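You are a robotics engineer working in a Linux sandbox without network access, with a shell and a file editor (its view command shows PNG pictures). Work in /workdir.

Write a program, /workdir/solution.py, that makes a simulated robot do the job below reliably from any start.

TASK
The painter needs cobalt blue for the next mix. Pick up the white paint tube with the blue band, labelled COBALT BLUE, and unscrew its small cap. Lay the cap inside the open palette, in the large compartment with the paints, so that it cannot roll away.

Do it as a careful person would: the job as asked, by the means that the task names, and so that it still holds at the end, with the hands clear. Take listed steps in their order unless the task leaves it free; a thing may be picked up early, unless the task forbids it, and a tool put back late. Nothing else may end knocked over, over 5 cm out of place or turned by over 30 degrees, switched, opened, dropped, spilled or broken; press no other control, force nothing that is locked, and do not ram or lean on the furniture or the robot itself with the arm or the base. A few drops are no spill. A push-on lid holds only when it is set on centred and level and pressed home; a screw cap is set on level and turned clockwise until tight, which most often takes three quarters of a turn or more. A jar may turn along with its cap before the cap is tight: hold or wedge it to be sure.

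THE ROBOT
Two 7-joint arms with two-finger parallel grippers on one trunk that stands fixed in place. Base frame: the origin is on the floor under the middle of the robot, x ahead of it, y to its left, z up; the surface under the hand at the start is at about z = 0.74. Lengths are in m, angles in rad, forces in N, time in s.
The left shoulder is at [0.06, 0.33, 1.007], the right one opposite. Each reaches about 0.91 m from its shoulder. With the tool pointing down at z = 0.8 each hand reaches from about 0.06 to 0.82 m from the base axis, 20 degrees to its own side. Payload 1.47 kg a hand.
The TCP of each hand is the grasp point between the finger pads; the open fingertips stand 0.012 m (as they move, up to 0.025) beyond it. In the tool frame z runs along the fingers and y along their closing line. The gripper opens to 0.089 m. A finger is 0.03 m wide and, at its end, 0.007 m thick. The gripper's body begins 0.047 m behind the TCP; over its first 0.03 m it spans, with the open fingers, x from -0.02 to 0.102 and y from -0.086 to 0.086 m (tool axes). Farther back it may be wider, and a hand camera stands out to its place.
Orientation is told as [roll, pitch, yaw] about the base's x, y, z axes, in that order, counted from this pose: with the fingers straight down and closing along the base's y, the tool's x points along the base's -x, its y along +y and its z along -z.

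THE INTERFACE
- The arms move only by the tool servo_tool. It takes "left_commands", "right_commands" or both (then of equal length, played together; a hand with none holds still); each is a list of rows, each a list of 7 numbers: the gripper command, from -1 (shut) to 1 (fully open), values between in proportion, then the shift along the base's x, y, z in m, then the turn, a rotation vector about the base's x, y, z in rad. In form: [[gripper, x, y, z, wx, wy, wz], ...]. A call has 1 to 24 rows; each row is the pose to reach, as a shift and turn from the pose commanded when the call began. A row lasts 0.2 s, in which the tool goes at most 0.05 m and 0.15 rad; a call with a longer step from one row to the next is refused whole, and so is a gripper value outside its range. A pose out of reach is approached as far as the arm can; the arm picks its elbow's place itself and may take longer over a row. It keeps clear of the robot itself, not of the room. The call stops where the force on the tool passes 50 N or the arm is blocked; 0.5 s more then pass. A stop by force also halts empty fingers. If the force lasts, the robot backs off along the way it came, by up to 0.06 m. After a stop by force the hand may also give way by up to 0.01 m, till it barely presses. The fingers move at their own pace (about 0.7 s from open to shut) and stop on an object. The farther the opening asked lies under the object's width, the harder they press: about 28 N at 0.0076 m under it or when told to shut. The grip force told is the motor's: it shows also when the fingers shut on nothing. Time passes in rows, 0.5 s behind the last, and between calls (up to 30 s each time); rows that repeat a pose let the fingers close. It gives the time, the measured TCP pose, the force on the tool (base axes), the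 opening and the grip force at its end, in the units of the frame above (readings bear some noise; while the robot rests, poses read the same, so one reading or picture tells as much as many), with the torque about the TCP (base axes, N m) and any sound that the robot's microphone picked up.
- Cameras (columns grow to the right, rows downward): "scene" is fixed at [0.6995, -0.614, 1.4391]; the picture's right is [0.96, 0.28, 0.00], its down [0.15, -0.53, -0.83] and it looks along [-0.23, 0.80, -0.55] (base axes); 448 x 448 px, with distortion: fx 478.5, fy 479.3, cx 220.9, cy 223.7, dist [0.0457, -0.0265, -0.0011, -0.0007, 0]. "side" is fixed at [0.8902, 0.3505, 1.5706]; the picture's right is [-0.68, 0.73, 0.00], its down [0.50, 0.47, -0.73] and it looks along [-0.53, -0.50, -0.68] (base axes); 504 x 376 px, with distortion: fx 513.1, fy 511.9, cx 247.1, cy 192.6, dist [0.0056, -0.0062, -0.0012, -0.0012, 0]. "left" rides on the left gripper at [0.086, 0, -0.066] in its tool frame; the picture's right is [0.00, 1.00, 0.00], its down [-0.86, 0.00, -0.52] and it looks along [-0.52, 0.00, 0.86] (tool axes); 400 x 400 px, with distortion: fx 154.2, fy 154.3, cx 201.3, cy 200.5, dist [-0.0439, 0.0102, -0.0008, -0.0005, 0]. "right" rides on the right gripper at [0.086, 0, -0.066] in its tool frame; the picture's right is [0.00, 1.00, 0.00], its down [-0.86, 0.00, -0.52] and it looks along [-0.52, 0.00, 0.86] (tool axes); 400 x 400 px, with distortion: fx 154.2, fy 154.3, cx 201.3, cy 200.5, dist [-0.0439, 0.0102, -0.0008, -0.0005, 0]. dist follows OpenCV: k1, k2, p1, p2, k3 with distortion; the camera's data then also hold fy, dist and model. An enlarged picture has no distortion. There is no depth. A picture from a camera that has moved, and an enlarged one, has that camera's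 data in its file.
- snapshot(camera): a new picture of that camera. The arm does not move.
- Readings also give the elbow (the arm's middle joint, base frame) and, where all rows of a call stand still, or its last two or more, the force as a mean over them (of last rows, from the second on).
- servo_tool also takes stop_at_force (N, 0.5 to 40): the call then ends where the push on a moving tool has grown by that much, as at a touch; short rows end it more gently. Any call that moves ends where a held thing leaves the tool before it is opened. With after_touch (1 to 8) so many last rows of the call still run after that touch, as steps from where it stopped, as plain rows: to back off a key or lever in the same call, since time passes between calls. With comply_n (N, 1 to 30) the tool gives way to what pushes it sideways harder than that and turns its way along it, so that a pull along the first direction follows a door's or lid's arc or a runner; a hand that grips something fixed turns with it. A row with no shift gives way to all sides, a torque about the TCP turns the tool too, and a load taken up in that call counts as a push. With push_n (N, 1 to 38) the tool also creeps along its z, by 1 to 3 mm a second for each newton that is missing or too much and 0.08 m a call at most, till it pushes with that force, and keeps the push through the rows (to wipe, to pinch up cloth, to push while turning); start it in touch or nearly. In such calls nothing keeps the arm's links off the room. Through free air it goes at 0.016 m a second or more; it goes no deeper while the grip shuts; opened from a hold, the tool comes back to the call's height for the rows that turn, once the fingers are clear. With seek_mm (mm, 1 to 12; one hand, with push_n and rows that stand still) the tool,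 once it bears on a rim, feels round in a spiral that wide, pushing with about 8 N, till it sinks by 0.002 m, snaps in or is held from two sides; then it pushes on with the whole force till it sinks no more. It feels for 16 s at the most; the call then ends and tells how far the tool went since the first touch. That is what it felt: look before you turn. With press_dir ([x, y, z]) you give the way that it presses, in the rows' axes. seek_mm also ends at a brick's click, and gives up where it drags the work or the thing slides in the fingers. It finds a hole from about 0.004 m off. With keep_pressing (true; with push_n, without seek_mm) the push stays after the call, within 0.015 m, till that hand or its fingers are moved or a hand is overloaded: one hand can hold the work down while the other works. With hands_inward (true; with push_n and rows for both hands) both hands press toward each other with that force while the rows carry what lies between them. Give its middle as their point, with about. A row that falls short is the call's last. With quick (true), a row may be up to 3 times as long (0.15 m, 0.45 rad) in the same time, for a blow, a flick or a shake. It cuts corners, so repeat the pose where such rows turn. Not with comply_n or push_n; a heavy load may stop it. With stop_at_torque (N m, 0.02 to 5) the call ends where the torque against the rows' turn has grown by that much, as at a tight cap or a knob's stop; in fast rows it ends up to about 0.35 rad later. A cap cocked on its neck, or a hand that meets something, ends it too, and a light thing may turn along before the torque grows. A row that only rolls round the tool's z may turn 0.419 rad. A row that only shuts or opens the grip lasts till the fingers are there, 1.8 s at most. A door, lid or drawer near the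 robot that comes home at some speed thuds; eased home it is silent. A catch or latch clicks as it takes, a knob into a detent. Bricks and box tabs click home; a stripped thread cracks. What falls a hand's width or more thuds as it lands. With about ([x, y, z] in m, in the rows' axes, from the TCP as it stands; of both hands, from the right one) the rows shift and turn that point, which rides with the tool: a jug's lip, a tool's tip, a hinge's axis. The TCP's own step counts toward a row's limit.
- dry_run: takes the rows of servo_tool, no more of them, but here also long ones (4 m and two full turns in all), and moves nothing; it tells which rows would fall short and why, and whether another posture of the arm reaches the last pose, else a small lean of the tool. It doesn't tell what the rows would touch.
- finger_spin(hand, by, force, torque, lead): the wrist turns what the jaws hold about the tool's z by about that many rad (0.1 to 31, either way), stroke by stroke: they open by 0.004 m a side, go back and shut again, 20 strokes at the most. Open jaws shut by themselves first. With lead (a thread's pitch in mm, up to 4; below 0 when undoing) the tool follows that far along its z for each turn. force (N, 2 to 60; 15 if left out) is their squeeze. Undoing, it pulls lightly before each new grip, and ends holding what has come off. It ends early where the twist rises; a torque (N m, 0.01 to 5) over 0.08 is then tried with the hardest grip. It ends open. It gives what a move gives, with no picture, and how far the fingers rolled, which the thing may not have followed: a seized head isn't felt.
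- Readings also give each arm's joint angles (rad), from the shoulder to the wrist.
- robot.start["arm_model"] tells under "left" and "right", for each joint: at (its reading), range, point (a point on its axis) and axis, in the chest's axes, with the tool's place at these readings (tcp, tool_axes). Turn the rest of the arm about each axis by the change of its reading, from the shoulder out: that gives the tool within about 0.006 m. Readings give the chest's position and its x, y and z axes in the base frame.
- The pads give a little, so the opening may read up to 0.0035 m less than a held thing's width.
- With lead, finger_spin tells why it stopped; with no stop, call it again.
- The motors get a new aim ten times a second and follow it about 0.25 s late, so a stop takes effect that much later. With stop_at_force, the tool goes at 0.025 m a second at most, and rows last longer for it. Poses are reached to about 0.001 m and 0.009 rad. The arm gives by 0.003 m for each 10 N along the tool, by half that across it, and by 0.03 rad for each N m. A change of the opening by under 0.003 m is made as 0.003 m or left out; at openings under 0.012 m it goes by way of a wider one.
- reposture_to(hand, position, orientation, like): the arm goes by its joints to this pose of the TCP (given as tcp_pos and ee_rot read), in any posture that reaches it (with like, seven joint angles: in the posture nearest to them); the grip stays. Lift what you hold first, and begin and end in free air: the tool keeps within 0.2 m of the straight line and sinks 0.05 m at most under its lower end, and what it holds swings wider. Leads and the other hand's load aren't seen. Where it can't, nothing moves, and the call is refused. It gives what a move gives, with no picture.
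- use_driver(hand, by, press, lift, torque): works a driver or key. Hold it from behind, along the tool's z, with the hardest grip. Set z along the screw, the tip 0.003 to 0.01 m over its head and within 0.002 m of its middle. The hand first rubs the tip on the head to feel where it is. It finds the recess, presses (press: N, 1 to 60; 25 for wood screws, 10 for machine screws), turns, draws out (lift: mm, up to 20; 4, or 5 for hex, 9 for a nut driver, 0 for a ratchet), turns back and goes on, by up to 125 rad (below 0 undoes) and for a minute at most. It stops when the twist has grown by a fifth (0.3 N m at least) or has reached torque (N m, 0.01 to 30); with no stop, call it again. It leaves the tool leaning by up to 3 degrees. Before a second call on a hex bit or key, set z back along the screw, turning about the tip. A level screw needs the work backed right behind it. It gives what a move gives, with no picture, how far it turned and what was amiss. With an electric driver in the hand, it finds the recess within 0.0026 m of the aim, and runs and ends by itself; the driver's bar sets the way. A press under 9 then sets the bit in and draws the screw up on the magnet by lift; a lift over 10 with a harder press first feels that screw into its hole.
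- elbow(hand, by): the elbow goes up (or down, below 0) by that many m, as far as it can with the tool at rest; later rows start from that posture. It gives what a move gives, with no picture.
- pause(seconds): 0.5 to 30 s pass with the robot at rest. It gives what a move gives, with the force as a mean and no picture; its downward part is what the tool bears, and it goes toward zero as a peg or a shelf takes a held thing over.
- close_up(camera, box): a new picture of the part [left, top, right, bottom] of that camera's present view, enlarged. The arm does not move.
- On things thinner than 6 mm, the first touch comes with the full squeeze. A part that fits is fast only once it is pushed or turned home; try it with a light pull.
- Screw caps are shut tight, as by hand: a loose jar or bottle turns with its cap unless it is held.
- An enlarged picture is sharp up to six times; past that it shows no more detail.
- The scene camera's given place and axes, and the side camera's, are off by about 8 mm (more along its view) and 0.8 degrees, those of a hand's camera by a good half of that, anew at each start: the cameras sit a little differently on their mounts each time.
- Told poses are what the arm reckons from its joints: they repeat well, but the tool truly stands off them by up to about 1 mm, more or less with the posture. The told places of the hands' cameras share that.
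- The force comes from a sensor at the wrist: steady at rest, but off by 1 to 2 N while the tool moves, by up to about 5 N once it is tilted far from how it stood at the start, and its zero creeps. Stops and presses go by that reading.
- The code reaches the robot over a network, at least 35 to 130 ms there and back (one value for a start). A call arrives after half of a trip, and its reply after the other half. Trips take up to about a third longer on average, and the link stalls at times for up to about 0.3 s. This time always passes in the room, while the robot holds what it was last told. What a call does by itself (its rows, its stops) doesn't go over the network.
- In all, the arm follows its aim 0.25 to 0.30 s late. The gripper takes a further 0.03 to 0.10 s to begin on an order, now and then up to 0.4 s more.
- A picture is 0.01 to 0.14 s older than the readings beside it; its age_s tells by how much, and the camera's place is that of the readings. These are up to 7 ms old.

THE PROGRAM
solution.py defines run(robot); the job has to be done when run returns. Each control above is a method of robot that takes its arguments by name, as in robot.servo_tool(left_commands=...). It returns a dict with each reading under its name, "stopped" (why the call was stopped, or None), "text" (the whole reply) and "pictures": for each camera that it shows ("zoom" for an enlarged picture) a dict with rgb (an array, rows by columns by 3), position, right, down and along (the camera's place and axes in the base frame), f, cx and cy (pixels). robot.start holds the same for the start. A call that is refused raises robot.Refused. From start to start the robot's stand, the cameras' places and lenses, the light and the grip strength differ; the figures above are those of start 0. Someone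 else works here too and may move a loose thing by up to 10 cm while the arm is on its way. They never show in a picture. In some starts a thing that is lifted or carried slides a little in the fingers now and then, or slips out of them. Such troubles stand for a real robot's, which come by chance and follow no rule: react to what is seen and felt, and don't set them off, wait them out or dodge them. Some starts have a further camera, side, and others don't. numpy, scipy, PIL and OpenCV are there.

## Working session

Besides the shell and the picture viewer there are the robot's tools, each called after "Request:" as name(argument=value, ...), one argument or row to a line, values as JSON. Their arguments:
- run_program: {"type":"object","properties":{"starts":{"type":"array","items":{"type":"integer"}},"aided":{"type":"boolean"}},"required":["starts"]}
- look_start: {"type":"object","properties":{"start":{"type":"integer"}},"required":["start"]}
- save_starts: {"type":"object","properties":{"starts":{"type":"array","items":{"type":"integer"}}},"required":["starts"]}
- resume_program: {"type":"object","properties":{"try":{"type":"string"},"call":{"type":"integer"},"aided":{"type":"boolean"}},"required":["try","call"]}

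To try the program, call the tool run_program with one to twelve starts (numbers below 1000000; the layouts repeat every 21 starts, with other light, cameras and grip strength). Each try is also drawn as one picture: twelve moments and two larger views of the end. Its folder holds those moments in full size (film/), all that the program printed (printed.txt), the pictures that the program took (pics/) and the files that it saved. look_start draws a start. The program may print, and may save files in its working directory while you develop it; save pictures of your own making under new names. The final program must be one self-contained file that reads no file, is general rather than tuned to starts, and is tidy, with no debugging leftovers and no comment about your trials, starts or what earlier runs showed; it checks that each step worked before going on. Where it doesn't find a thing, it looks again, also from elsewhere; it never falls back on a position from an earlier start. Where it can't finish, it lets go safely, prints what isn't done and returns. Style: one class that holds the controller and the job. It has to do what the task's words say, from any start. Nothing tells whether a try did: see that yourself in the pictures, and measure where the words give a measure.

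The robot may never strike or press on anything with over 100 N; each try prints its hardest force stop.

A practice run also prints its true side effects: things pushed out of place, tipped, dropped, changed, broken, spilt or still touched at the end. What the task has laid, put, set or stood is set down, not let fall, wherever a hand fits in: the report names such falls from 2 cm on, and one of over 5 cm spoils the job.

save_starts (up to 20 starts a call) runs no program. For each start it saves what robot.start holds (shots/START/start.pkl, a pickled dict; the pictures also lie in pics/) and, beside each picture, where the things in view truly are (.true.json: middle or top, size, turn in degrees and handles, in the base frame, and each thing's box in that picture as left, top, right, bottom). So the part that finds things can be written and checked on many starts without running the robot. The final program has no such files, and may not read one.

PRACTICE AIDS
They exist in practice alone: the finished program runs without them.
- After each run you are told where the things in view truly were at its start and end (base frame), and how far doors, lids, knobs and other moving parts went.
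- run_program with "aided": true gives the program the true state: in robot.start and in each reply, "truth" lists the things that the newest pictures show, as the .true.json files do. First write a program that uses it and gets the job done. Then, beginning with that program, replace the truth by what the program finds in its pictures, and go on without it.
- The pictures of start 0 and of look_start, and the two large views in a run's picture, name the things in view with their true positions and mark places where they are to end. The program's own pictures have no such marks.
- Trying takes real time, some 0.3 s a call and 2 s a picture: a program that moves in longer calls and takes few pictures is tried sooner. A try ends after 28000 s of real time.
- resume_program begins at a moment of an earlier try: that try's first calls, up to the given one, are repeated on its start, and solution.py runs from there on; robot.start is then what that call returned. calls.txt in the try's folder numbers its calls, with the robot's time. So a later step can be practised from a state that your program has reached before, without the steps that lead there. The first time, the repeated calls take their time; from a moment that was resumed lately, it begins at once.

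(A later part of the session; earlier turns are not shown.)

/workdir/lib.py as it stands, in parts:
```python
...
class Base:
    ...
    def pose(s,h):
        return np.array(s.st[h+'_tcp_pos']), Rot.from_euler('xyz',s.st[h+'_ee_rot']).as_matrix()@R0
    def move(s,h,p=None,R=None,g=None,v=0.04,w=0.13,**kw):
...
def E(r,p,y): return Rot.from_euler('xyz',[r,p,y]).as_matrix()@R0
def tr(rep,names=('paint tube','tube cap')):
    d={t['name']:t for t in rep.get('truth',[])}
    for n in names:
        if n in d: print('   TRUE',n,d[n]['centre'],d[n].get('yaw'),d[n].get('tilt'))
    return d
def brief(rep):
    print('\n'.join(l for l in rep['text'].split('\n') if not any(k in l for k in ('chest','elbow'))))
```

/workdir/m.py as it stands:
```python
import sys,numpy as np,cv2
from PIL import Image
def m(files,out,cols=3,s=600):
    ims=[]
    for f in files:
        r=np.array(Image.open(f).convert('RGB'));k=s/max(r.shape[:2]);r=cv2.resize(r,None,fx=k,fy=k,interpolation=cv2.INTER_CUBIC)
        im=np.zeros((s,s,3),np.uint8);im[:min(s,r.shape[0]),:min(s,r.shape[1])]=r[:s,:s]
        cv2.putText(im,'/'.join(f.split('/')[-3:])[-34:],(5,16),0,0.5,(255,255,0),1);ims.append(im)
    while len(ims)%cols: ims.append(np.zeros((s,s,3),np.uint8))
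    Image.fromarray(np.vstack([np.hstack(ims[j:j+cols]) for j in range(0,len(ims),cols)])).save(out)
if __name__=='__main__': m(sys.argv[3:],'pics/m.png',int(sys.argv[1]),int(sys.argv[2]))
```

Request:
run_program(
  starts=[0],
  aided=true,
)

```text
start 0: the program ran to its end; ended at 32 s after 28 calls; force stops 0; side effects: tube cobalt is still touched; picture: runs/004_start0/film.png
truly, at the start (base frame, m): paint tube middle [0.48, 0.004, 0.748], turned -180.0 degrees; tube cap middle [0.48, 0.059, 0.756], turned -180.0 degrees
truly, at the end (base frame, m): paint tube middle [0.45, -0.009, 0.818], turned 179.0 degrees; tube cap middle [0.451, 0.03, 0.857], turned 179.0 degrees; fan stippler brush middle [0.705, 0.185, 0.744], turned -8.0 degrees; upper paint drawer middle [0.785, -0.091, 0.835], slid to 0.0 (shut 0.0, open 0.155); lower paint drawer middle [0.785, -0.091, 0.769], slid to 0.0 (shut 0.0, open 0.155); test board middle [0.805, -0.087, 0.89], turned -175.0 degrees; palette middle [0.812, -0.121, 0.909], turned -175.0 degrees; paint chest middle [0.817, -0.088, 0.814], turned -175.0 degrees; paint tube middle [0.686, 0.384, 0.748], turned 98.0 degrees; rigger brush middle [0.811, -0.257, 0.914], turned 5.0 degrees
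truly, parts that move: water mister trigger turns from 0 (shut) to 20 (open) degrees: -0 at the start, -0 to -0 on the way, -0 at the end; upper paint drawer slides from 0 (shut) to 155 (open) mm: 0 at the start, 0 to 0 on the way, 0 at the end; lower paint drawer slides from 0 (shut) to 155 (open) mm: 0 at the start, 0 to 0 on the way, 0 at the end
.0 82
move right [0.48, 0.0316, 0.7676] [0.002, 0.0, 1.574] [1.592, 0.942, -1.059, 1.819, 0.981, 1.016, 1.682] F [0.1, 0.1, 0.1] w 0.0295 1.2 None
   TRUE paint tube [0.686, 0.384, 0.748] 98.0 82
   TRUE tube cap [0.74, 0.392, 0.756] 98.0 82
move right [0.48, 0.0316, 0.7677] [0.002, 0.0, 1.571] [1.592, 0.942, -1.059, 1.819, 0.981, 1.016, 1.686] F [-0.1, 0.0, 0.4] w 0.0284 5.8 None
   TRUE paint tube [0.686, 0.384, 0.748] 98.0 82
   TRUE tube cap [0.74, 0.392, 0.756] 98.0 82
move right [0.4797, 0.0325, 0.7675] [0.002, 0.0, 1.571] [1.592, 0.942, -1.059, 1.817, 0.981, 1.018, 1.688] F [-0.1, -0.1, 0.1] w 0.0274 13.5 None
   TRUE paint tube [0.686, 0.384, 0.748] 98.0 82
   TRUE tube cap [0.74, 0.392, 0.756] 98.0 82
move right [0.4797, 0.0325, 0.7675] [0.002, 0.0, 1.571] [1.592, 0.942, -1.059, 1.817, 0.981, 1.018, 1.688] F [-0.2, 0.1, 0.0] w 0.0266 16.7 None
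   TRUE paint tube [0.686, 0.384, 0.748] 98.0 82
   TRUE tube cap [0.74, 0.392, 0.756] 98.0 82
   TRUE paint tube [0.686, 0.384, 0.748] 98.0 82
   TRUE tube cap [0.74, 0.392, 0.756] 98.0 82
move right [0.4805, 0.0313, 0.8399] [0.002, 0.0, 1.571] [1.655, 0.845, -1.185, 1.798, 0.871, 1.134, 1.737] F [0.1, 0.2, -1.0] w 0.0266 16.6 None
   TRUE paint tube [0.686, 0.384, 0.748] 98.0 82
   TRUE tube cap [0.481, 0.059, 0.828] 180.0 82
move right [0.4501, 0.0002, 0.8502] [-0.003, -0.649, 1.571] [1.614, 0.41, -1.133, 2.262, 1.41, 0.904, 1.079] F [0.1, -0.4, -0.9] w 0.0266 17.0 None
   TRUE paint tube [0.686, 0.384, 0.748] 98.0 82
   TRUE tube cap [0.451, 0.03, 0.858] 179.0 45
move left [0.4506, 0.0864, 0.9148] [-0.78, 0.002, -0.002] [1.822, -0.723, -1.478, 2.487, 0.056, 0.478, -2.913] F [0.0, 0.3, -0.1] w 0.0439 0.0 None
t: 31.1
left_tcp_pos: [0.4506, 0.0864, 0.9148]
left_ee_rot: [-0.78, 0.002, -0.002]
left_contact_force: [0.0, 0.3, -0.1]
left_ft_torque: [-0.04, 0.02, 0.02]
left_gripper_width: 0.0439
left_finger_force: 0.0
left_joint angles: [1.822, -0.723, -1.478, 2.487, 0.056, 0.478, -2.913]
right_tcp_pos: [0.4499, 0.0006, 0.8499]
right_ee_rot: [-0.004, -0.648, 1.571]
right_contact_force: [-0.1, -0.3, -0.9]
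right_ft_torque: [0.03, -0.01, 0.0]
right_gripper_width: 0.0266
right_finger_force: 16.9
right_joint angles: [1.616, 0.41, -1.133, 2.262, 1.412, 0.904, 1.079]
left joints allow a turn about the tool's z of: [0.873, -6.283]
   TRUE paint tube [0.686, 0.384, 0.748] 98.0 82
   TRUE tube cap [0.451, 0.03, 0.857] 179.0 45
   TRUE paint tube [0.686, 0.384, 0.748] 98.0 82
   TRUE tube cap [0.451, 0.03, 0.857] 179.0 45
```

```bash
cd /workdir; head -c 4500 runs/004_start0/printed.txt; cat runs/004_start0/calls.txt | tail -8; ls runs/004_start0/pics/*.png; python3 m.py 4 450 $(ls runs/004_start0/pics/*.png | grep -v 000_)
```

```text
   TRUE paint tube [0.48, 0.004, 0.748] -180.0 82
   TRUE tube cap [0.48, 0.059, 0.756] -180.0 82
move left [0.3798, 0.3001, 1.0495] [0.0, 0.0, -0.002] [0.822, -0.654, -0.536, 2.29, -0.319, 1.443, -2.719] F [0.0, -0.3, 0.1] w 0.0889 0.1 None
move right [0.4803, 0.0289, 0.9196] [0.0, 0.002, 0.0] [1.168, 0.36, -0.527, 1.77, 0.204, 1.068, -2.573] F [-0.5, 0.3, -0.3] w 0.0889 0.0 None
[6.109, -0.524]
{'stopped': None, 'text': 'right hand would fall short: row 1 (row 1: joint 7 at its end (1 is at the shoulder); short by 0.0 m and 0.192 rad; another posture of the arm reaches the last pose)', 'right hand would fall short': 'row 1 (row 1: joint 7 at its end (1 is at the shoulder); short by 0.0 m and 0.192 rad; another posture of the arm reaches the last pose)', 'pictures': {}}
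{'stopped': None, 'text': 'every row is in reach', 'every row is in reach': '', 'pictures': {}}
move right [0.4801, 0.0292, 0.9201] [0.0, 0.0, -2.405] [1.478, 0.471, -0.913, 1.758, 0.412, 1.117, -0.304] F [0.4, -0.1, -0.4] w 0.0889 0.0 None
move right [0.4803, 0.0293, 0.9202] [-0.002, -0.004, 1.574] [1.71, 0.756, -1.314, 1.73, 0.766, 1.278, 1.785] F [0.0, 0.0, -0.3] w 0.0889 0.1 None
move right [0.4797, 0.0314, 0.8196] [0.002, 0.0, 1.574] [1.644, 0.876, -1.159, 1.81, 0.909, 1.105, 1.716] F [-0.2, 0.3, -0.2] w 0.058 0.1 None
   TRUE paint tube [0.686, 0.384, 0.748] 98.0 82
   TRUE tube cap [0.74, 0.392, 0.756] 98.0 82
move right [0.4801, 0.0315, 0.7674] [0.002, 0.0, 1.574] [1.592, 0.942, -1.059, 1.819, 0.981, 1.018, 1.682] F [0.1, 0.2, 0.0] w 0.058 0.1 None
   TRUE paint tube [0.686, 0.384, 0.748] 98.0 82
   TRUE tube cap [0.74, 0.392, 0.756] 98.0 82
move right [0.4799, 0.0316, 0.7675] [0.002, 0.0, 1.574] [1.592, 0.942, -1.059, 1.819, 0.981, 1.016, 1.682] F [-0.1, 0.3, 0.0] w 0.036 0.0 None
   TRUE paint tube [0.686, 0.384, 0.748] 98.0 82
   TRUE tube cap [0.74, 0.392, 0.756] 98.0 82
move right [0.4799, 0.0316, 0.7675] [0.002, 0.0, 1.574] [1.592, 0.942, -1.059, 1.819, 0.981, 1.016, 1.682] F [0.0, 0.3, 0.0] w 0.032 0.1 None
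   TRUE paint tube [0.686, 0.384, 0.748] 98.0 82
   TRUE tube cap [0.74, 0.392, 0.756] 98.0 82
move right [0.48, 0.0316, 0.7676] [0.002, 0.0, 1.574] [1.592, 0.942, -1.059, 1.819, 0.981, 1.016, 1.682] F [0.1, 0.1, 0.1] w 0.0295 1.2 None
   TRUE paint tube [0.686, 0.384, 0.748] 98.0 82
   TRUE tube cap [0.74, 0.392, 0.756] 98.0 82
move right [0.48, 0.0316, 0.7677] [0.002, 0.0, 1.571] [1.592, 0.942, -1.059, 1.819, 0.981, 1.016, 1.686] F [-0.1, 0.0, 0.4] w 0.0284 5.8 None
   TRUE paint tube [0.686, 0.384, 0.748] 98.0 82
   TRUE tube cap [0.74, 0.392, 0.756] 98.0 82
move right [0.4797, 0.0325, 0.7675] [0.002, 0.0, 1.571] [1.592, 0.942, -1.059, 1.817, 0.981, 1.018, 1.688] F [-0.1, -0.1, 0.1] w 0.0274 13.5 None
   TRUE paint tube [0.686, 0.384, 0.748] 98.0 82
   TRUE tube cap [0.74, 0.392, 0.756] 98.0 82
move right [0.4797, 0.0325, 0.7675] [0.002, 0.0, 1.571] [1.592, 0.942, -1.059, 1.817, 0.981, 1.018, 1.688] F [-0.2, 0.1, 0.0] w 0.0266 16.7 None
   TRUE paint tube [0.686, 0.384, 0.748] 98.0 82
   TRUE tube cap [0.74, 0.392, 0.756] 98.0 82
   TRUE paint tube [0.686, 0.384, 0.748] 98.0 82
   TRUE tube cap [0.74, 0.392, 0.756] 98.0 82
move right [0.4805, 0.0313, 0.8399] [0.002, 0.0, 1.571] [1.655, 0.845, -1.185, 1.798, 0.871, 1.134, 1.737] F [0.1, 0.2, -1.0] w 0.0266 16.6 None
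   TRUE paint tube [0.686, 0.384, 0.748] 98.0 82
   TRUE tube cap [0.481, 0.059, 0.828] 180.0 82
move right [0.4501, 0.0002, 0.8502] [-0.003, -0.649, 1.571] [1.614, 0.41, -1.133, 2.262, 1.41, 0.904, 1.079] F [0.1, -0.4, -0.9] w 0.0266 17.0 None
   TRUE paint tube [0.686, 0.384, 0.748] 98.0 82
   TRUE tube cap [0.451, 0.03, 0.858] 179.0 45
move left [0.4506, 0.0864, 0.9148] [-0.78, 0.002, -0.002] [1.822, -0.723, -1.478, 2.487, 0.056, 0.478, -2.913] F [0.0, 0.3, -0.1] w 0.0439 0.0 None
t: 31.1
left_tcp_pos: [0.4506, 0.0864, 0.9148]
left_ee_rot: [-0.78, 0.002, -0.002]
left_contact_force: [0.0, 0.3, -0.1]
left_ft_torque: [-0.04, 0.02, 0.02]
left_gripper_width: 0.0439
left_finger_force: 0.0
left_joint angles: [1.822, -0.723, -1.478, 2.487, 0.056, 0.478, -2.913]
right_tcp_pos: [0.4499, 0.0006, 0.8499]
right_ee_rot: [-0.004, -0.648, 1.571]
right_contact_force: [-0.1, -0.3, -0.9]
right_ft_torque: [0.03, -0.01, 0.0]
right_gripper_width: 0.0266
right_finger_force: 16.9
right_joint angles: [1.616, 0.41, -1.133, 2.262, 1.412, 0.904, 1.079]
left joints allow a turn about the tool's z of: [0.873, -6.283]
   TRUE paint tube [0.686, 0.384, 0.748] 98.0 82
   TRUE tube cap [0.451, 0.03,21 26.8 s snapshot
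22 28.9 s servo_tool
23 29.0 s snapshot
24 31.1 s servo_tool
25 31.2 s snapshot
26 31.4 s snapshot
27 31.5 s snapshot
28 31.6 s snapshot
runs/004_start0/pics/000_left.png
runs/004_start0/pics/000_right.png
runs/004_start0/pics/000_scene.png
runs/004_start0/pics/000_side.png
runs/004_start0/pics/010_right.png
runs/004_start0/pics/012_right.png
runs/004_start0/pics/021_right.png
runs/004_start0/pics/022_zoom.png
runs/004_start0/pics/023_zoom.png
runs/004_start0/pics/025_right.png
runs/004_start0/pics/027_right.png
runs/004_start0/pics/030_left.png
runs/004_start0/pics/031_right.png
runs/004_start0/pics/032_scene.png
runs/004_start0/pics/033_side.png
```

View /workdir/pics/m.png

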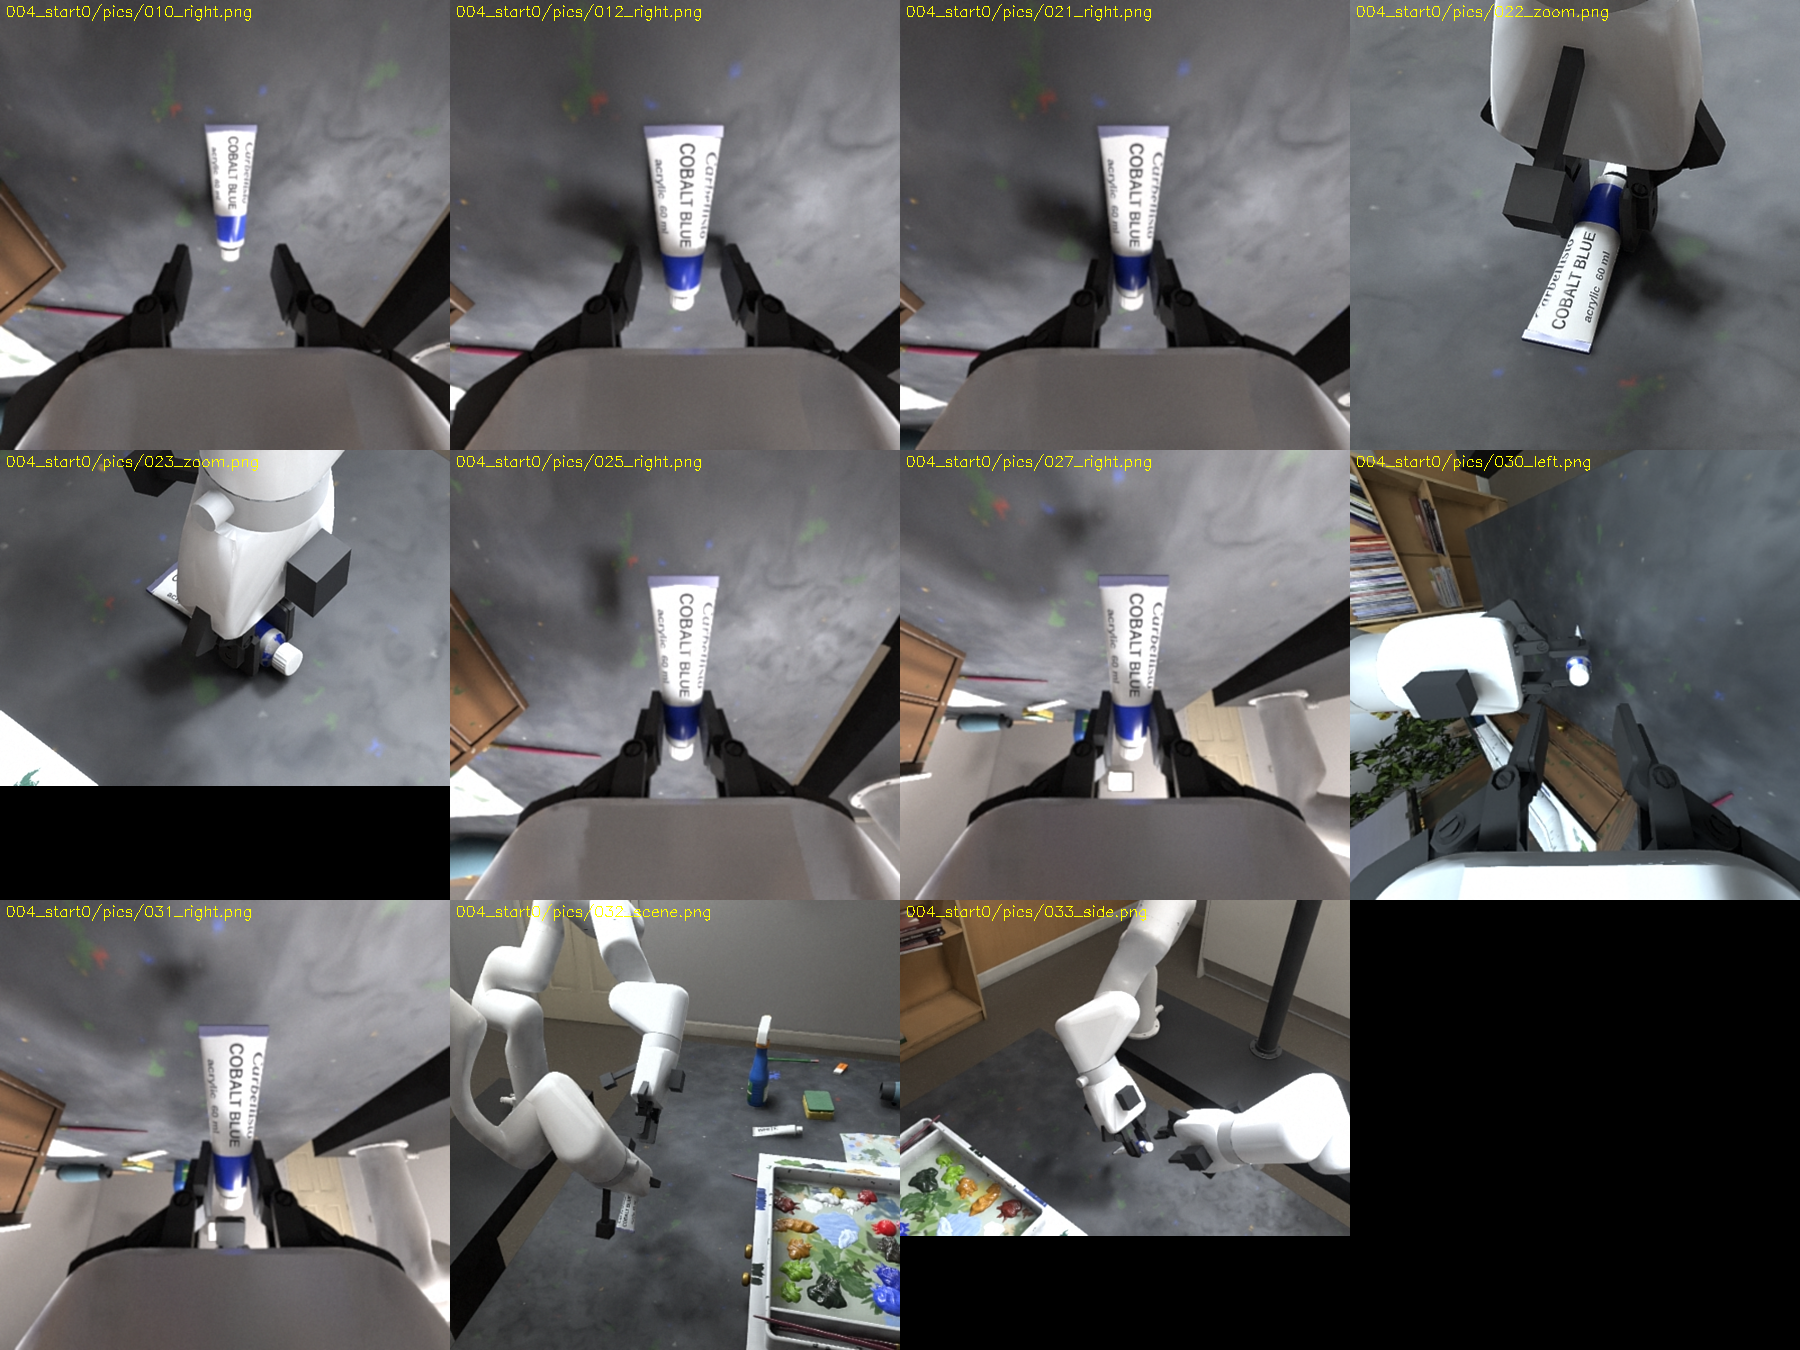

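```bash
cd /workdir; python3 - <<'E'
s=open('lib.py').read()
s=s.replace("for t in rep.get('truth',[])}","for t in rep.get('truth',[]) if not (t['name'] in ('paint tube','tube cap') and t['centre'][1]>0.33 and t['centre'][0]>0.6)}")
open('lib.py','w').write(s)
E
cat > body.py <<'E'
def run(robot):
    b=Base(robot); b.grip={'left':0,'right':2*0.02/0.089-1}
    b.st=robot.pause(seconds=0.5)
    r=robot.snapshot(camera='left'); T=tr(r)
    cap=np.array(T['tube cap']['centre']); ax=np.array([0,1,1])/2**.5
    RL=Rot.from_euler('x',np.radians(-45)).as_matrix()@E(0,0,0)
    b.move('left',cap+ax*0.04,RL,g=-0.3)
    robot.close_up(camera='left',box=[130,160,270,300])
    b.move('left',cap+ax*0.019,RL,stop_at_force=4)
    robot.close_up(camera='left',box=[130,180,270,320])
    for w in (0.022,0.018,0.015):
        b.move('left',g=2*w/0.089-1); tr(b.st); print(b.st['right_contact_force'])
    robot.close_up(camera='left',box=[130,180,270,320])
    robot.close_up(camera='side',box=[235,235,325,325])
    robot.close_up(camera='right',box=[130,180,270,320])
    for i in range(3):
        b.st=r=robot.finger_spin(hand='left',by=-6.3,force=15,torque=0.6,lead=-2.0); brief(r); print([k for k in r if not k.startswith(('left_','right_'))])
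        r=robot.close_up(camera='side',box=[235,235,325,325]); tr(r)
        robot.close_up(camera='left',box=[130,180,270,320])
E
cat lib.py body.py > solution.py
```

```text
(no output)
```

Request:
resume_program(
  try="004_start0",
  call=24,
  aided=true,
)

```text
start 0: the program ran to its end; ended at 101 s after 21 calls; force stops 0; side effects: tube cobalt is still touched; picture: runs/005_start0/film.png
truly, at the start (base frame, m): paint tube middle [0.48, 0.004, 0.748], turned -180.0 degrees; tube cap middle [0.48, 0.059, 0.756], turned -180.0 degrees
truly, at the end (base frame, m): paint tube middle [0.449, -0.007, 0.819], turned 180.0 degrees; tube cap middle [0.34, 0.206, 0.746], turned -1.0 degrees; fan stippler brush middle [0.705, 0.185, 0.744], turned -8.0 degrees; upper paint drawer middle [0.785, -0.091, 0.835], slid to 0.0 (shut 0.0, open 0.155); lower paint drawer middle [0.785, -0.091, 0.769], slid to 0.0 (shut 0.0, open 0.155); test board middle [0.805, -0.087, 0.89], turned -175.0 degrees; palette middle [0.812, -0.121, 0.909], turned -175.0 degrees; paint chest middle [0.817, -0.088, 0.814], turned -175.0 degrees; paint tube middle [0.686, 0.384, 0.748], turned 98.0 degrees; rigger brush middle [0.811, -0.257, 0.914], turned 5.0 degrees
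truly, parts that move: water mister trigger turns from 0 (shut) to 20 (open) degrees: -0 at the start, -0 to -0 on the way, -0 at the end; upper paint drawer slides from 0 (shut) to 155 (open) mm: 0 at the start, 0 to 0 on the way, 0 at the end; lower paint drawer slides from 0 (shut) to 155 (open) mm: 0 at the start, 0 to 0 on the way, 0 at the end
.11, 0.29, -0.12]
left_ft_torque: [-0.03, 0.02, -0.01]
left_gripper_width: 0.0277
left_finger_force: 0.0
left_joint angles: [2.161, -0.525, -1.695, 2.447, 0.597, 0.365, -0.148]
right_tcp_pos: [0.4493, 0.0024, 0.8508]
right_ee_rot: [-0.004, -0.647, 1.571]
right_contact_force: [0.1, -0.1, -1.0]
right_mean force: [0.12, -0.27, -0.98]
right_ft_torque: [0.03, 0.01, 0.0]
right_gripper_width: 0.0266
right_finger_force: 16.6
right_joint angles: [1.62, 0.407, -1.131, 2.262, 1.41, 0.899, 1.084]
fingers rolled: -6.301
strokes: 3
['stopped', 'text', 't', 'chest position', 'chest axes', 'fingers rolled', 'strokes', 'truth', 'pictures']
   TRUE paint tube [0.45, -0.008, 0.819] 180.0 46
   TRUE tube cap [0.45, 0.033, 0.859] 179.0 46
t: 85.5
left_tcp_pos: [0.4489, 0.0492, 0.8773]
left_ee_rot: [-0.786, 0.024, 0.021]
left_contact_force: [-0.1, 0.4, -0.1]
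left_ft_torque: [-0.05, -0.01, 0.03]
left_gripper_width: 0.0173
left_finger_force: 28.1
left_joint angles: [2.344, -0.195, -1.913, 2.396, 1.054, 0.62, 2.697]
right_tcp_pos: [0.4491, 0.0035, 0.8517]
right_ee_rot: [-0.005, -0.649, 1.573]
right_contact_force: [0.1, 0.4, -0.8]
right_ft_torque: [-0.04, 0.01, 0.0]
right_gripper_width: 0.0266
right_finger_force: 16.2
right_joint angles: [1.621, 0.405, -1.131, 2.262, 1.408, 0.897, 1.086]
fingers rolled: -6.283
strokes: 3
stopped: it has come off its thread and is still held
['stopped', 'text', 't', 'chest position', 'chest axes', 'fingers rolled', 'strokes', 'truth', 'pictures']
   TRUE paint tube [0.449, -0.006, 0.82] 180.0 44
   TRUE tube cap [0.45, 0.038, 0.866] -180.0 45
t: 100.9
left_tcp_pos: [0.4498, 0.0473, 0.8753]
left_ee_rot: [0.784, -0.025, -3.119]
left_contact_force: [-0.3, 0.5, 0.1]
left_mean force: [-0.15, 0.57, 0.11]
left_ft_torque: [-0.02, -0.02, 0.0]
left_gripper_width: 0.0094
left_finger_force: 27.8
left_joint angles: [2.089, -0.696, -1.663, 2.477, 0.162, 0.316, 0.182]
right_tcp_pos: [0.4492, 0.0034, 0.8516]
right_ee_rot: [-0.005, -0.651, 1.573]
right_contact_force: [-0.1, -0.1, -0.5]
right_mean force: [-0.13, 0.01, -0.55]
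right_ft_torque: [-0.01, -0.01, 0.0]
right_gripper_width: 0.0284
right_finger_force: 27.2
right_joint angles: [1.62, 0.405, -1.131, 2.262, 1.41, 0.899, 1.084]
heard: thud
fingers rolled: 0.0
strokes: 0
stopped: the grip shut on nothing
['stopped', 'text', 't', 'chest position', 'chest axes', 'heard', 'fingers rolled', 'strokes', 'truth', 'pictures']
   TRUE paint tube [0.449, -0.007, 0.819] 180.0 44
   TRUE tube cap [0.34, 0.206, 0.746] -1.0 180
```

```bash
cd /workdir; head -c 2500 runs/005_start0/printed.txt; cat runs/005_start0/calls.txt | tail -22; python3 m.py 4 450 $(ls runs/005_start0/pics/*zoom.png )
```

```text
   TRUE paint tube [0.45, -0.009, 0.818] 179.0 45
   TRUE tube cap [0.451, 0.03, 0.857] 179.0 45
move left [0.4516, 0.0583, 0.8855] [-0.791, -0.002, -0.002] [2.009, -0.789, -1.632, 2.482, -0.077, 0.353, -2.826] F [0.0, 0.2, 0.1] w 0.0313 0.0 None
move left [0.4504, 0.0434, 0.8699] [-0.782, 0.002, 0.005] [2.103, -0.806, -1.705, 2.475, -0.152, 0.291, -2.756] F [-0.1, 0.3, -0.1] w 0.0313 0.1 None
move left [0.4504, 0.0435, 0.8699] [-0.782, 0.002, 0.005] [2.103, -0.806, -1.705, 2.477, -0.152, 0.29, -2.756] F [-0.2, 0.2, 0.0] w 0.022 0.1 None
   TRUE paint tube [0.45, -0.009, 0.818] 179.0 45
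   TRUE tube cap [0.451, 0.03, 0.857] 179.0 45
[0.0, 0.0, -1.1]
move left [0.4504, 0.0434, 0.87] [-0.782, 0.002, 0.005] [2.103, -0.806, -1.705, 2.477, -0.152, 0.29, -2.756] F [-0.1, 0.2, 0.2] w 0.018 0.2 None
   TRUE paint tube [0.45, -0.009, 0.818] 179.0 45
   TRUE tube cap [0.451, 0.03, 0.857] 179.0 45
[0.0, 0.2, -1.4]
move left [0.4504, 0.0433, 0.8701] [-0.784, 0.002, 0.005] [2.101, -0.806, -1.705, 2.477, -0.152, 0.29, -2.758] F [-0.2, 0.2, 0.2] w 0.0173 18.6 None
   TRUE paint tube [0.45, -0.009, 0.818] 179.0 46
   TRUE tube cap [0.451, 0.03, 0.857] 179.0 46
[-0.1, 0.1, -1.3]
t: 63.1
left_tcp_pos: [0.4505, 0.0451, 0.8713]
left_ee_rot: [0.784, -0.017, -3.123]
left_contact_force: [0.1, 0.1, -0.2]
left_mean force: [0.11, 0.29, -0.12]
left_ft_torque: [-0.03, 0.02, -0.01]
left_gripper_width: 0.0277
left_finger_force: 0.0
left_joint angles: [2.161, -0.525, -1.695, 2.447, 0.597, 0.365, -0.148]
right_tcp_pos: [0.4493, 0.0024, 0.8508]
right_ee_rot: [-0.004, -0.647, 1.571]
right_contact_force: [0.1, -0.1, -1.0]
right_mean force: [0.12, -0.27, -0.98]
right_ft_torque: [0.03, 0.01, 0.0]
right_gripper_width: 0.0266
right_finger_force: 16.6
right_joint angles: [1.62, 0.407, -1.131, 2.262, 1.41, 0.899, 1.084]
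fingers rolled: -6.301
strokes: 3
['stopped', 'text', 't', 'chest position', 'chest axes', 'fingers rolled', 'strokes', 'truth', 'pictures']
   TRUE paint tube [0.45, -0.008, 0.819] 180.0 46
   TRUE tube cap [0.45, 0.033, 0.859] 179.0 46
t: 85.5
left_tcp_pos: [0.4489, 0.0492, 0.8773]
left_ee_rot: [-0.786, 0.024, 0.021]
left_contact_force: [-0.1, 0.4, -0.1]
left_ft_torque: [-0.05, -0.01, 0.03]
left_gripper_width: 0.0173
left_finger_force: 28.1
left_joint angles: [2.344, -0.195, -1.913, 2.396, 1.054, 0.62, 2.697]
right_tcp_pos: [0.4491, 0.0035, 0.8517]
right_ee_rot: [-0.005, -0.649, 1.573]
right_contact_force: [0.1, 0.4, -0.8]
right_ft_torque: [-0.04, 0.01, 0.0]
right_gripper_width:24 31.1 s servo_tool
25 32.2 s pause
26 32.3 s snapshot
27 33.4 s servo_tool
28 33.5 s close_up
29 35.0 s servo_tool
30 35.2 s close_up
31 36.2 s servo_tool
32 37.3 s servo_tool
33 38.8 s servo_tool
34 38.9 s close_up
35 39.0 s close_up
36 39.1 s close_up
37 63.1 s finger_spin
38 63.2 s close_up
39 63.4 s close_up
40 85.5 s finger_spin
41 85.7 s close_up
42 85.8 s close_up
43 100.9 s finger_spin
44 101.0 s close_up
45 101.1 s close_up
```

View /workdir/pics/m.png

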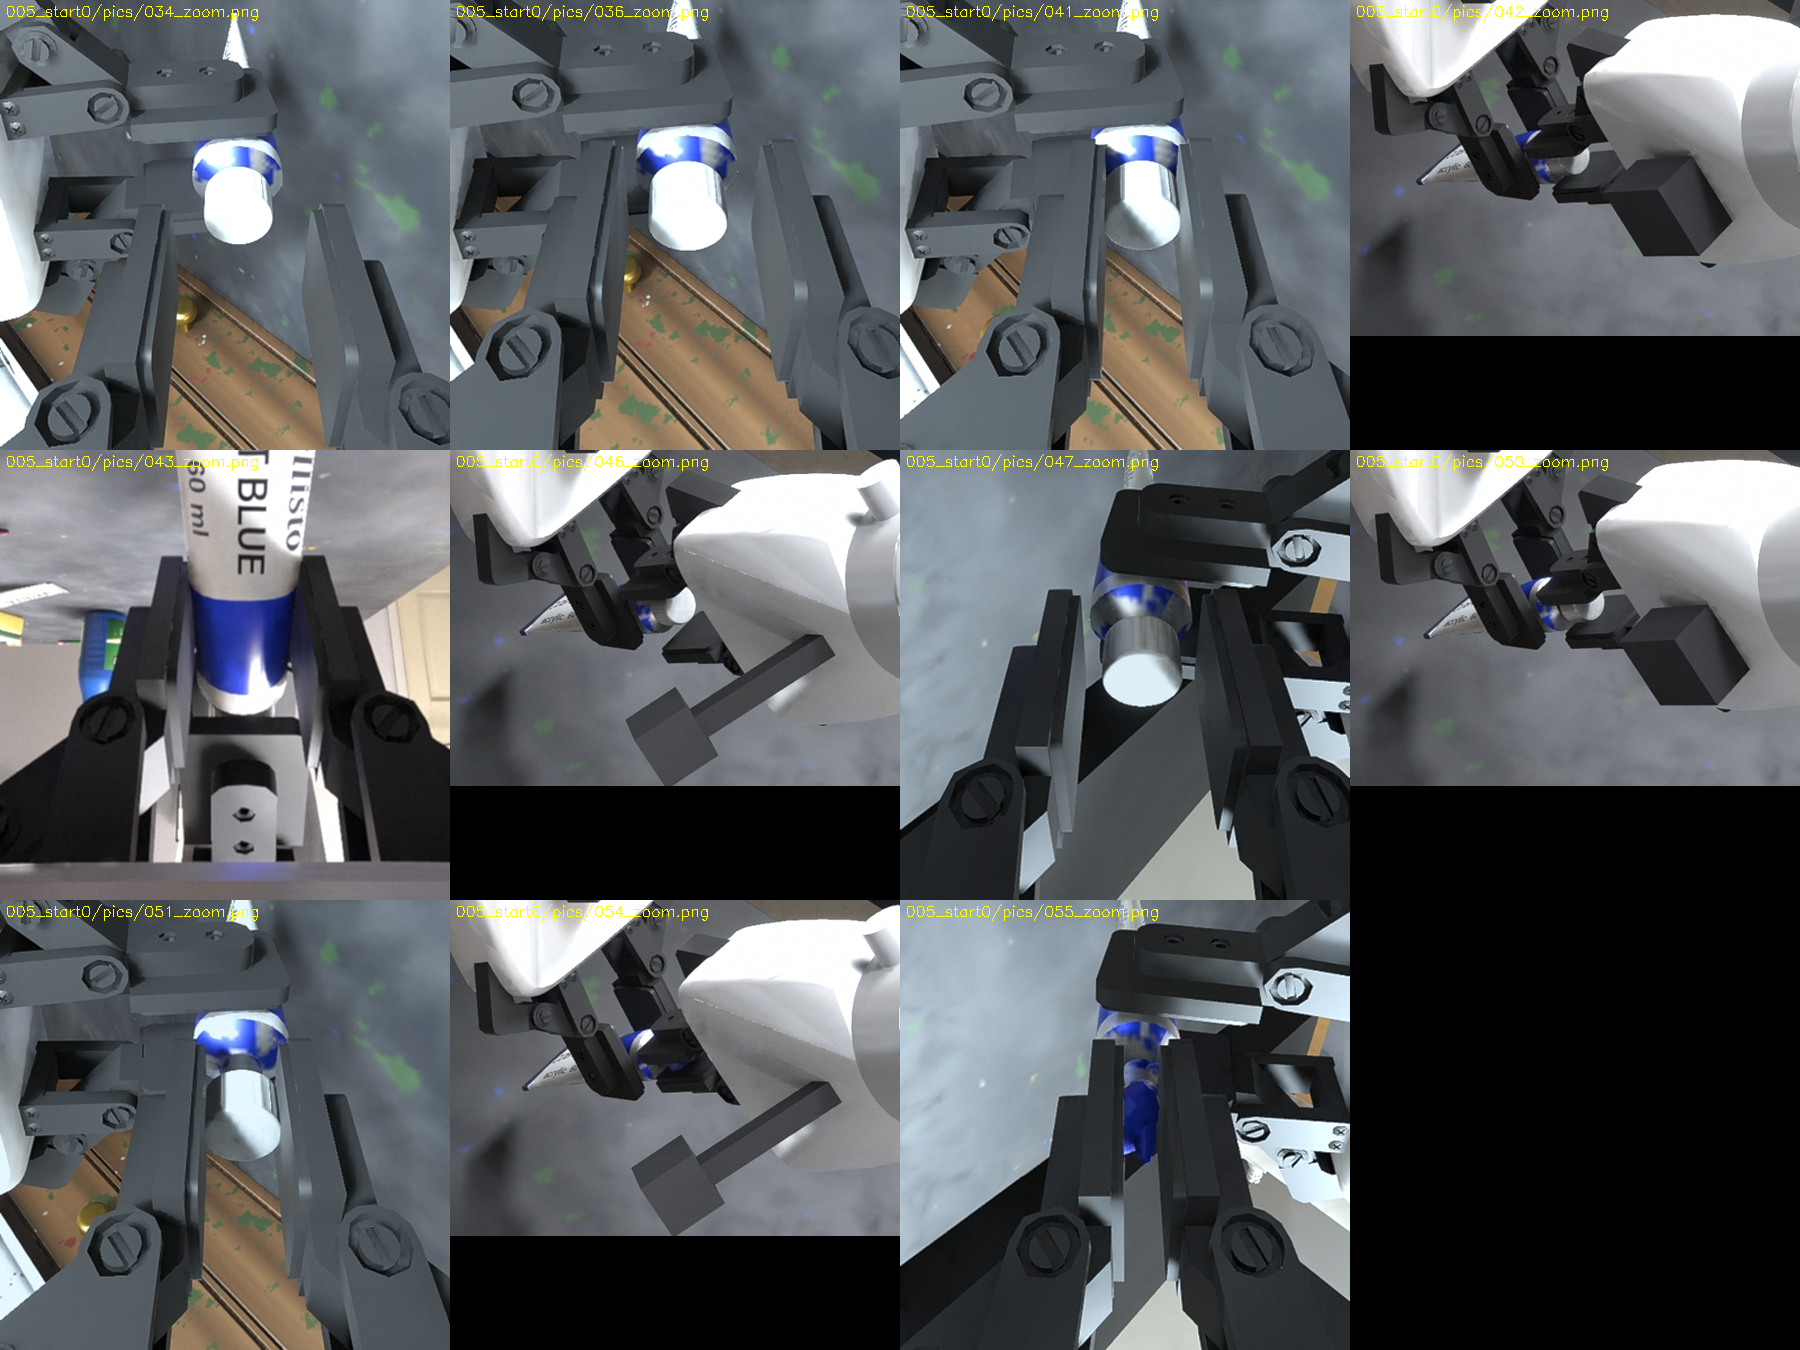

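```bash
cd /workdir; cat > body.py <<'E'
def run(robot):
    b=Base(robot); b.grip={'left':-1,'right':2*0.02/0.089-1}
    p,R=b.pose('left')
    b.move('left',p-R[:,2]*0.04,v=0.01)
    def look():
        r=robot.close_up(camera='side',box=[245,245,305,305]); tr(r)
    look()
    robot.close_up(camera='left',box=[130,150,270,290])
    robot.pause(seconds=10); look()
    robot.pause(seconds=20); look()
    for w in (0.026,0.023,0.017,0.014,0.010):
        b.move('right',g=2*w/0.089-1); robot.pause(seconds=5); look()
    robot.close_up(camera='left',box=[130,150,270,290])
E
cat lib.py body.py > solution.py
```

```text
(no output)
```

Request:
resume_program(
  try="005_start0",
  call=40,
  aided=true,
)

```text
start 0: the program ran to its end; ended at 154 s after 23 calls; force stops 0; side effects: tube cobalt/cap is still touched; picture: runs/006_start0/film.png
truly, at the start (base frame, m): paint tube middle [0.48, 0.004, 0.748], turned -180.0 degrees; tube cap middle [0.48, 0.059, 0.756], turned -180.0 degrees
truly, at the end (base frame, m): paint tube middle [0.448, -0.015, 0.748], turned 179.0 degrees; tube cap middle [0.45, 0.066, 0.894], turned -180.0 degrees; fan stippler brush middle [0.705, 0.185, 0.744], turned -8.0 degrees; upper paint drawer middle [0.785, -0.091, 0.835], slid to 0.0 (shut 0.0, open 0.155); lower paint drawer middle [0.785, -0.091, 0.769], slid to 0.0 (shut 0.0, open 0.155); test board middle [0.805, -0.087, 0.89], turned -175.0 degrees; palette middle [0.812, -0.121, 0.909], turned -175.0 degrees; paint chest middle [0.817, -0.088, 0.814], turned -175.0 degrees; paint tube middle [0.686, 0.384, 0.748], turned 98.0 degrees; rigger brush middle [0.811, -0.257, 0.914], turned 5.0 degrees
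truly, parts that move: upper paint drawer slides from 0 (shut) to 155 (open) mm: 0 at the start, 0 to 0 on the way, 0 at the end; lower paint drawer slides from 0 (shut) to 155 (open) mm: 0 at the start, 0 to 0 on the way, 0 at the end
move left [0.4491, 0.0776, 0.906] [-0.785, 0.024, 0.021] [2.19, 0.056, -1.892, 2.395, 1.154, 0.895, 2.648] F [-0.2, 0.5, -0.2] w 0.0173 27.6 None
   TRUE paint tube [0.449, -0.006, 0.82] 180.0 44
   TRUE tube cap [0.45, 0.066, 0.894] -180.0 45
   TRUE paint tube [0.449, -0.006, 0.82] 180.0 44
   TRUE tube cap [0.45, 0.066, 0.894] -180.0 45
   TRUE paint tube [0.449, -0.006, 0.82] 180.0 44
   TRUE tube cap [0.45, 0.066, 0.894] -180.0 45
move right [0.4491, 0.0033, 0.8517] [-0.005, -0.649, 1.574] [1.621, 0.405, -1.131, 2.262, 1.408, 0.897, 1.086] F [0.1, 0.1, 0.0] w 0.0256 0.0 None
   TRUE paint tube [0.448, -0.015, 0.748] 179.0 82
   TRUE tube cap [0.45, 0.066, 0.894] -180.0 45
move right [0.449, 0.0033, 0.8517] [-0.005, -0.649, 1.574] [1.621, 0.405, -1.131, 2.262, 1.408, 0.897, 1.086] F [-0.1, 0.2, 0.0] w 0.0223 0.0 None
   TRUE paint tube [0.448, -0.015, 0.748] 179.0 82
   TRUE tube cap [0.45, 0.066, 0.894] -180.0 45
move right [0.449, 0.0033, 0.8517] [-0.005, -0.649, 1.574] [1.621, 0.405, -1.131, 2.262, 1.408, 0.897, 1.086] F [-0.1, 0.1, -0.1] w 0.0166 0.0 None
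   TRUE paint tube [0.448, -0.015, 0.748] 179.0 82
   TRUE tube cap [0.45, 0.066, 0.894] -180.0 45
move right [0.449, 0.0033, 0.8517] [-0.005, -0.649, 1.574] [1.621, 0.405, -1.131, 2.262, 1.408, 0.897, 1.086] F [-0.2, 0.2, 0.0] w 0.0137 0.0 None
   TRUE paint tube [0.448, -0.015, 0.748] 179.0 82
   TRUE tube cap [0.45, 0.066, 0.894] -180.0 45
move right [0.4491, 0.0033, 0.8517] [-0.005, -0.649, 1.574] [1.621, 0.405, -1.131, 2.262, 1.408, 0.897, 1.086] F [-0.2, 0.1, 0.0] w 0.0094 0.0 None
   TRUE paint tube [0.448, -0.015, 0.748] 179.0 82
   TRUE tube cap [0.45, 0.066, 0.894] -180.0 45
```

```bash
cd /workdir; python3 m.py 4 400 $(ls runs/006_start0/pics/*zoom.png )
```

```text
(no output)
```

View /workdir/pics/m.png

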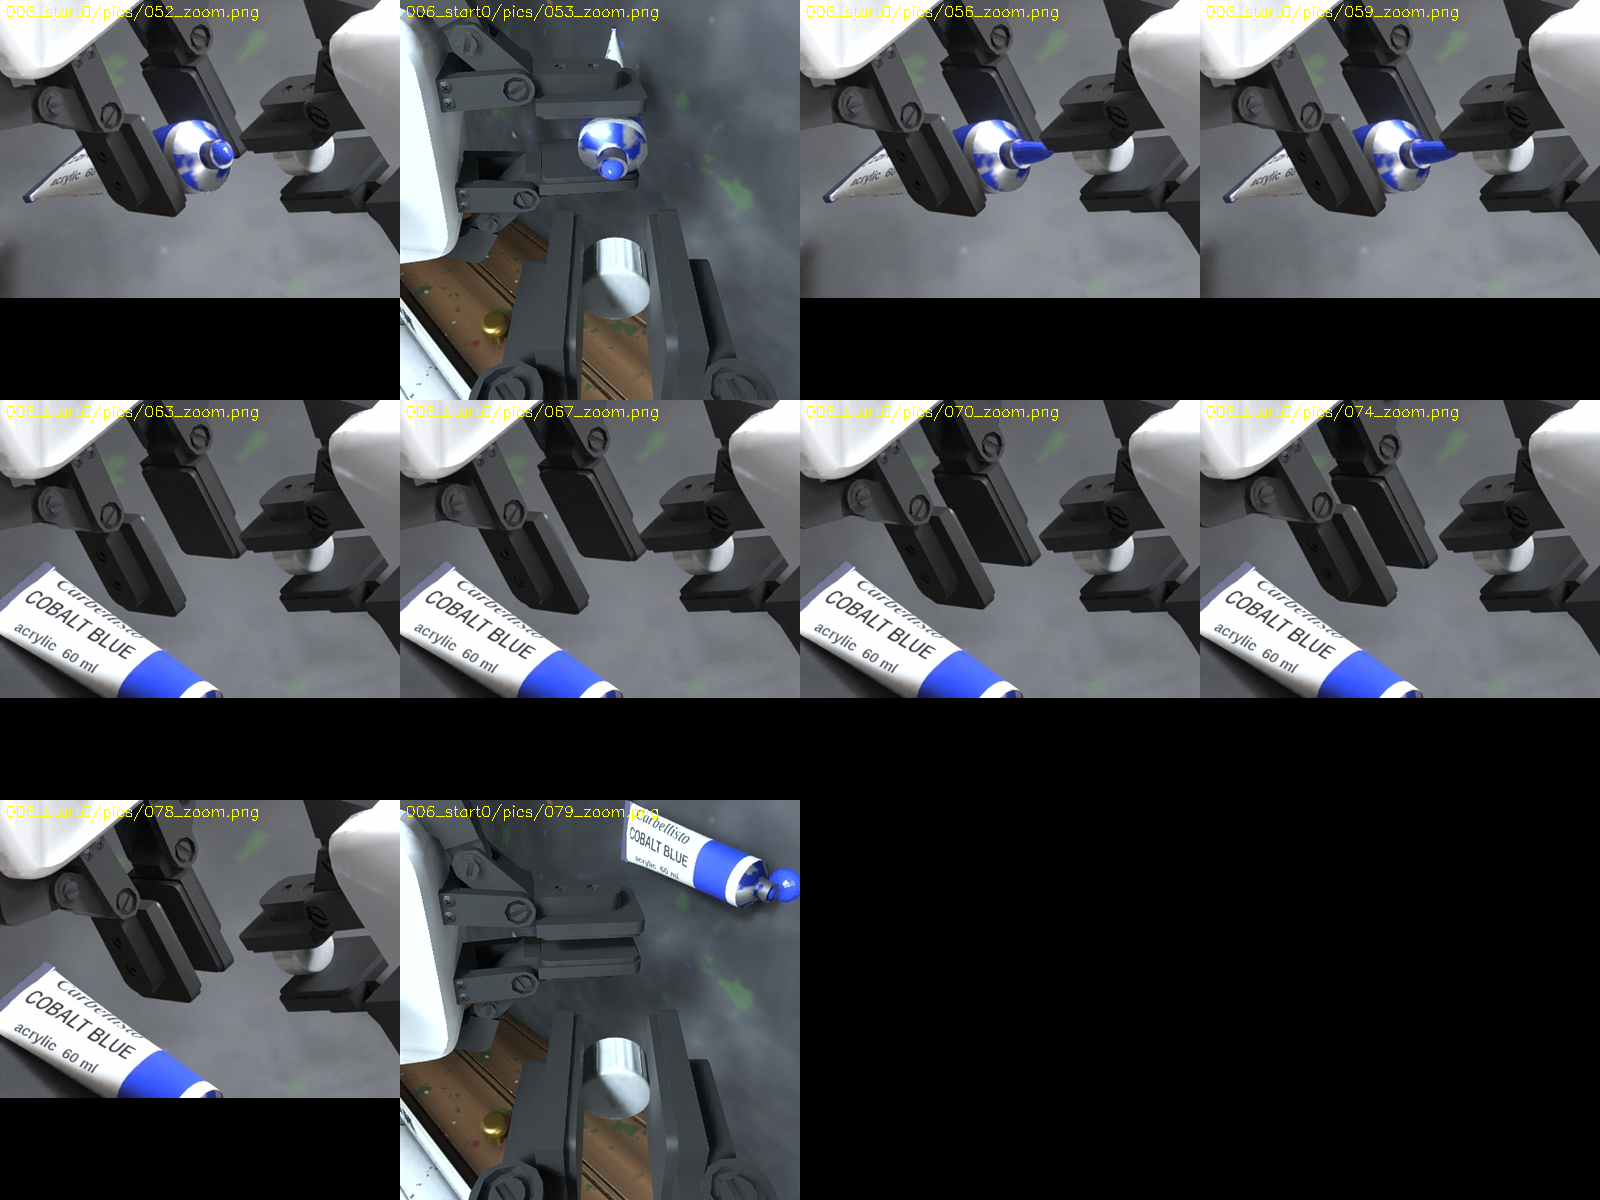

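```bash
cd /workdir; tail -3 runs/006_start0/calls.txt; cat > body.py <<'E'
def run(robot):
    b=Base(robot); b.grip={'left':-1,'right':0.3}
    b.st=robot.pause(seconds=0.5)
    p,R=b.pose('left')
    b.move('left',p+[0,0.15,0.05])
    c=np.array([0.448,-0.015,0.748])
    b.move('right',[c[0],c[1]+0.028,0.84],E(0,0,np.pi/2),g=0.3)
    b.move('right',[c[0],c[1]+0.028,0.767],E(0,0,np.pi/2),v=0.02)
    def look():
        r=robot.close_up(camera='side',box=[255,285,315,345]); tr(r)
    look()
    for w in (0.028,0.027,0.026,0.025,0.024,0.023,0.022,0.021,0.020,0.026):
        b.move('right',g=2*0.034/0.089-1)
        print('ASK',w)
        b.move('right',g=2*w/0.089-1); r=robot.pause(seconds=10); print('   after',r['right_gripper_width'],r['right_finger_force']); look()
E
cat lib.py body.py > solution.py
```

```text
61 153.5 s pause
62 153.7 s close_up
63 153.8 s close_up
```

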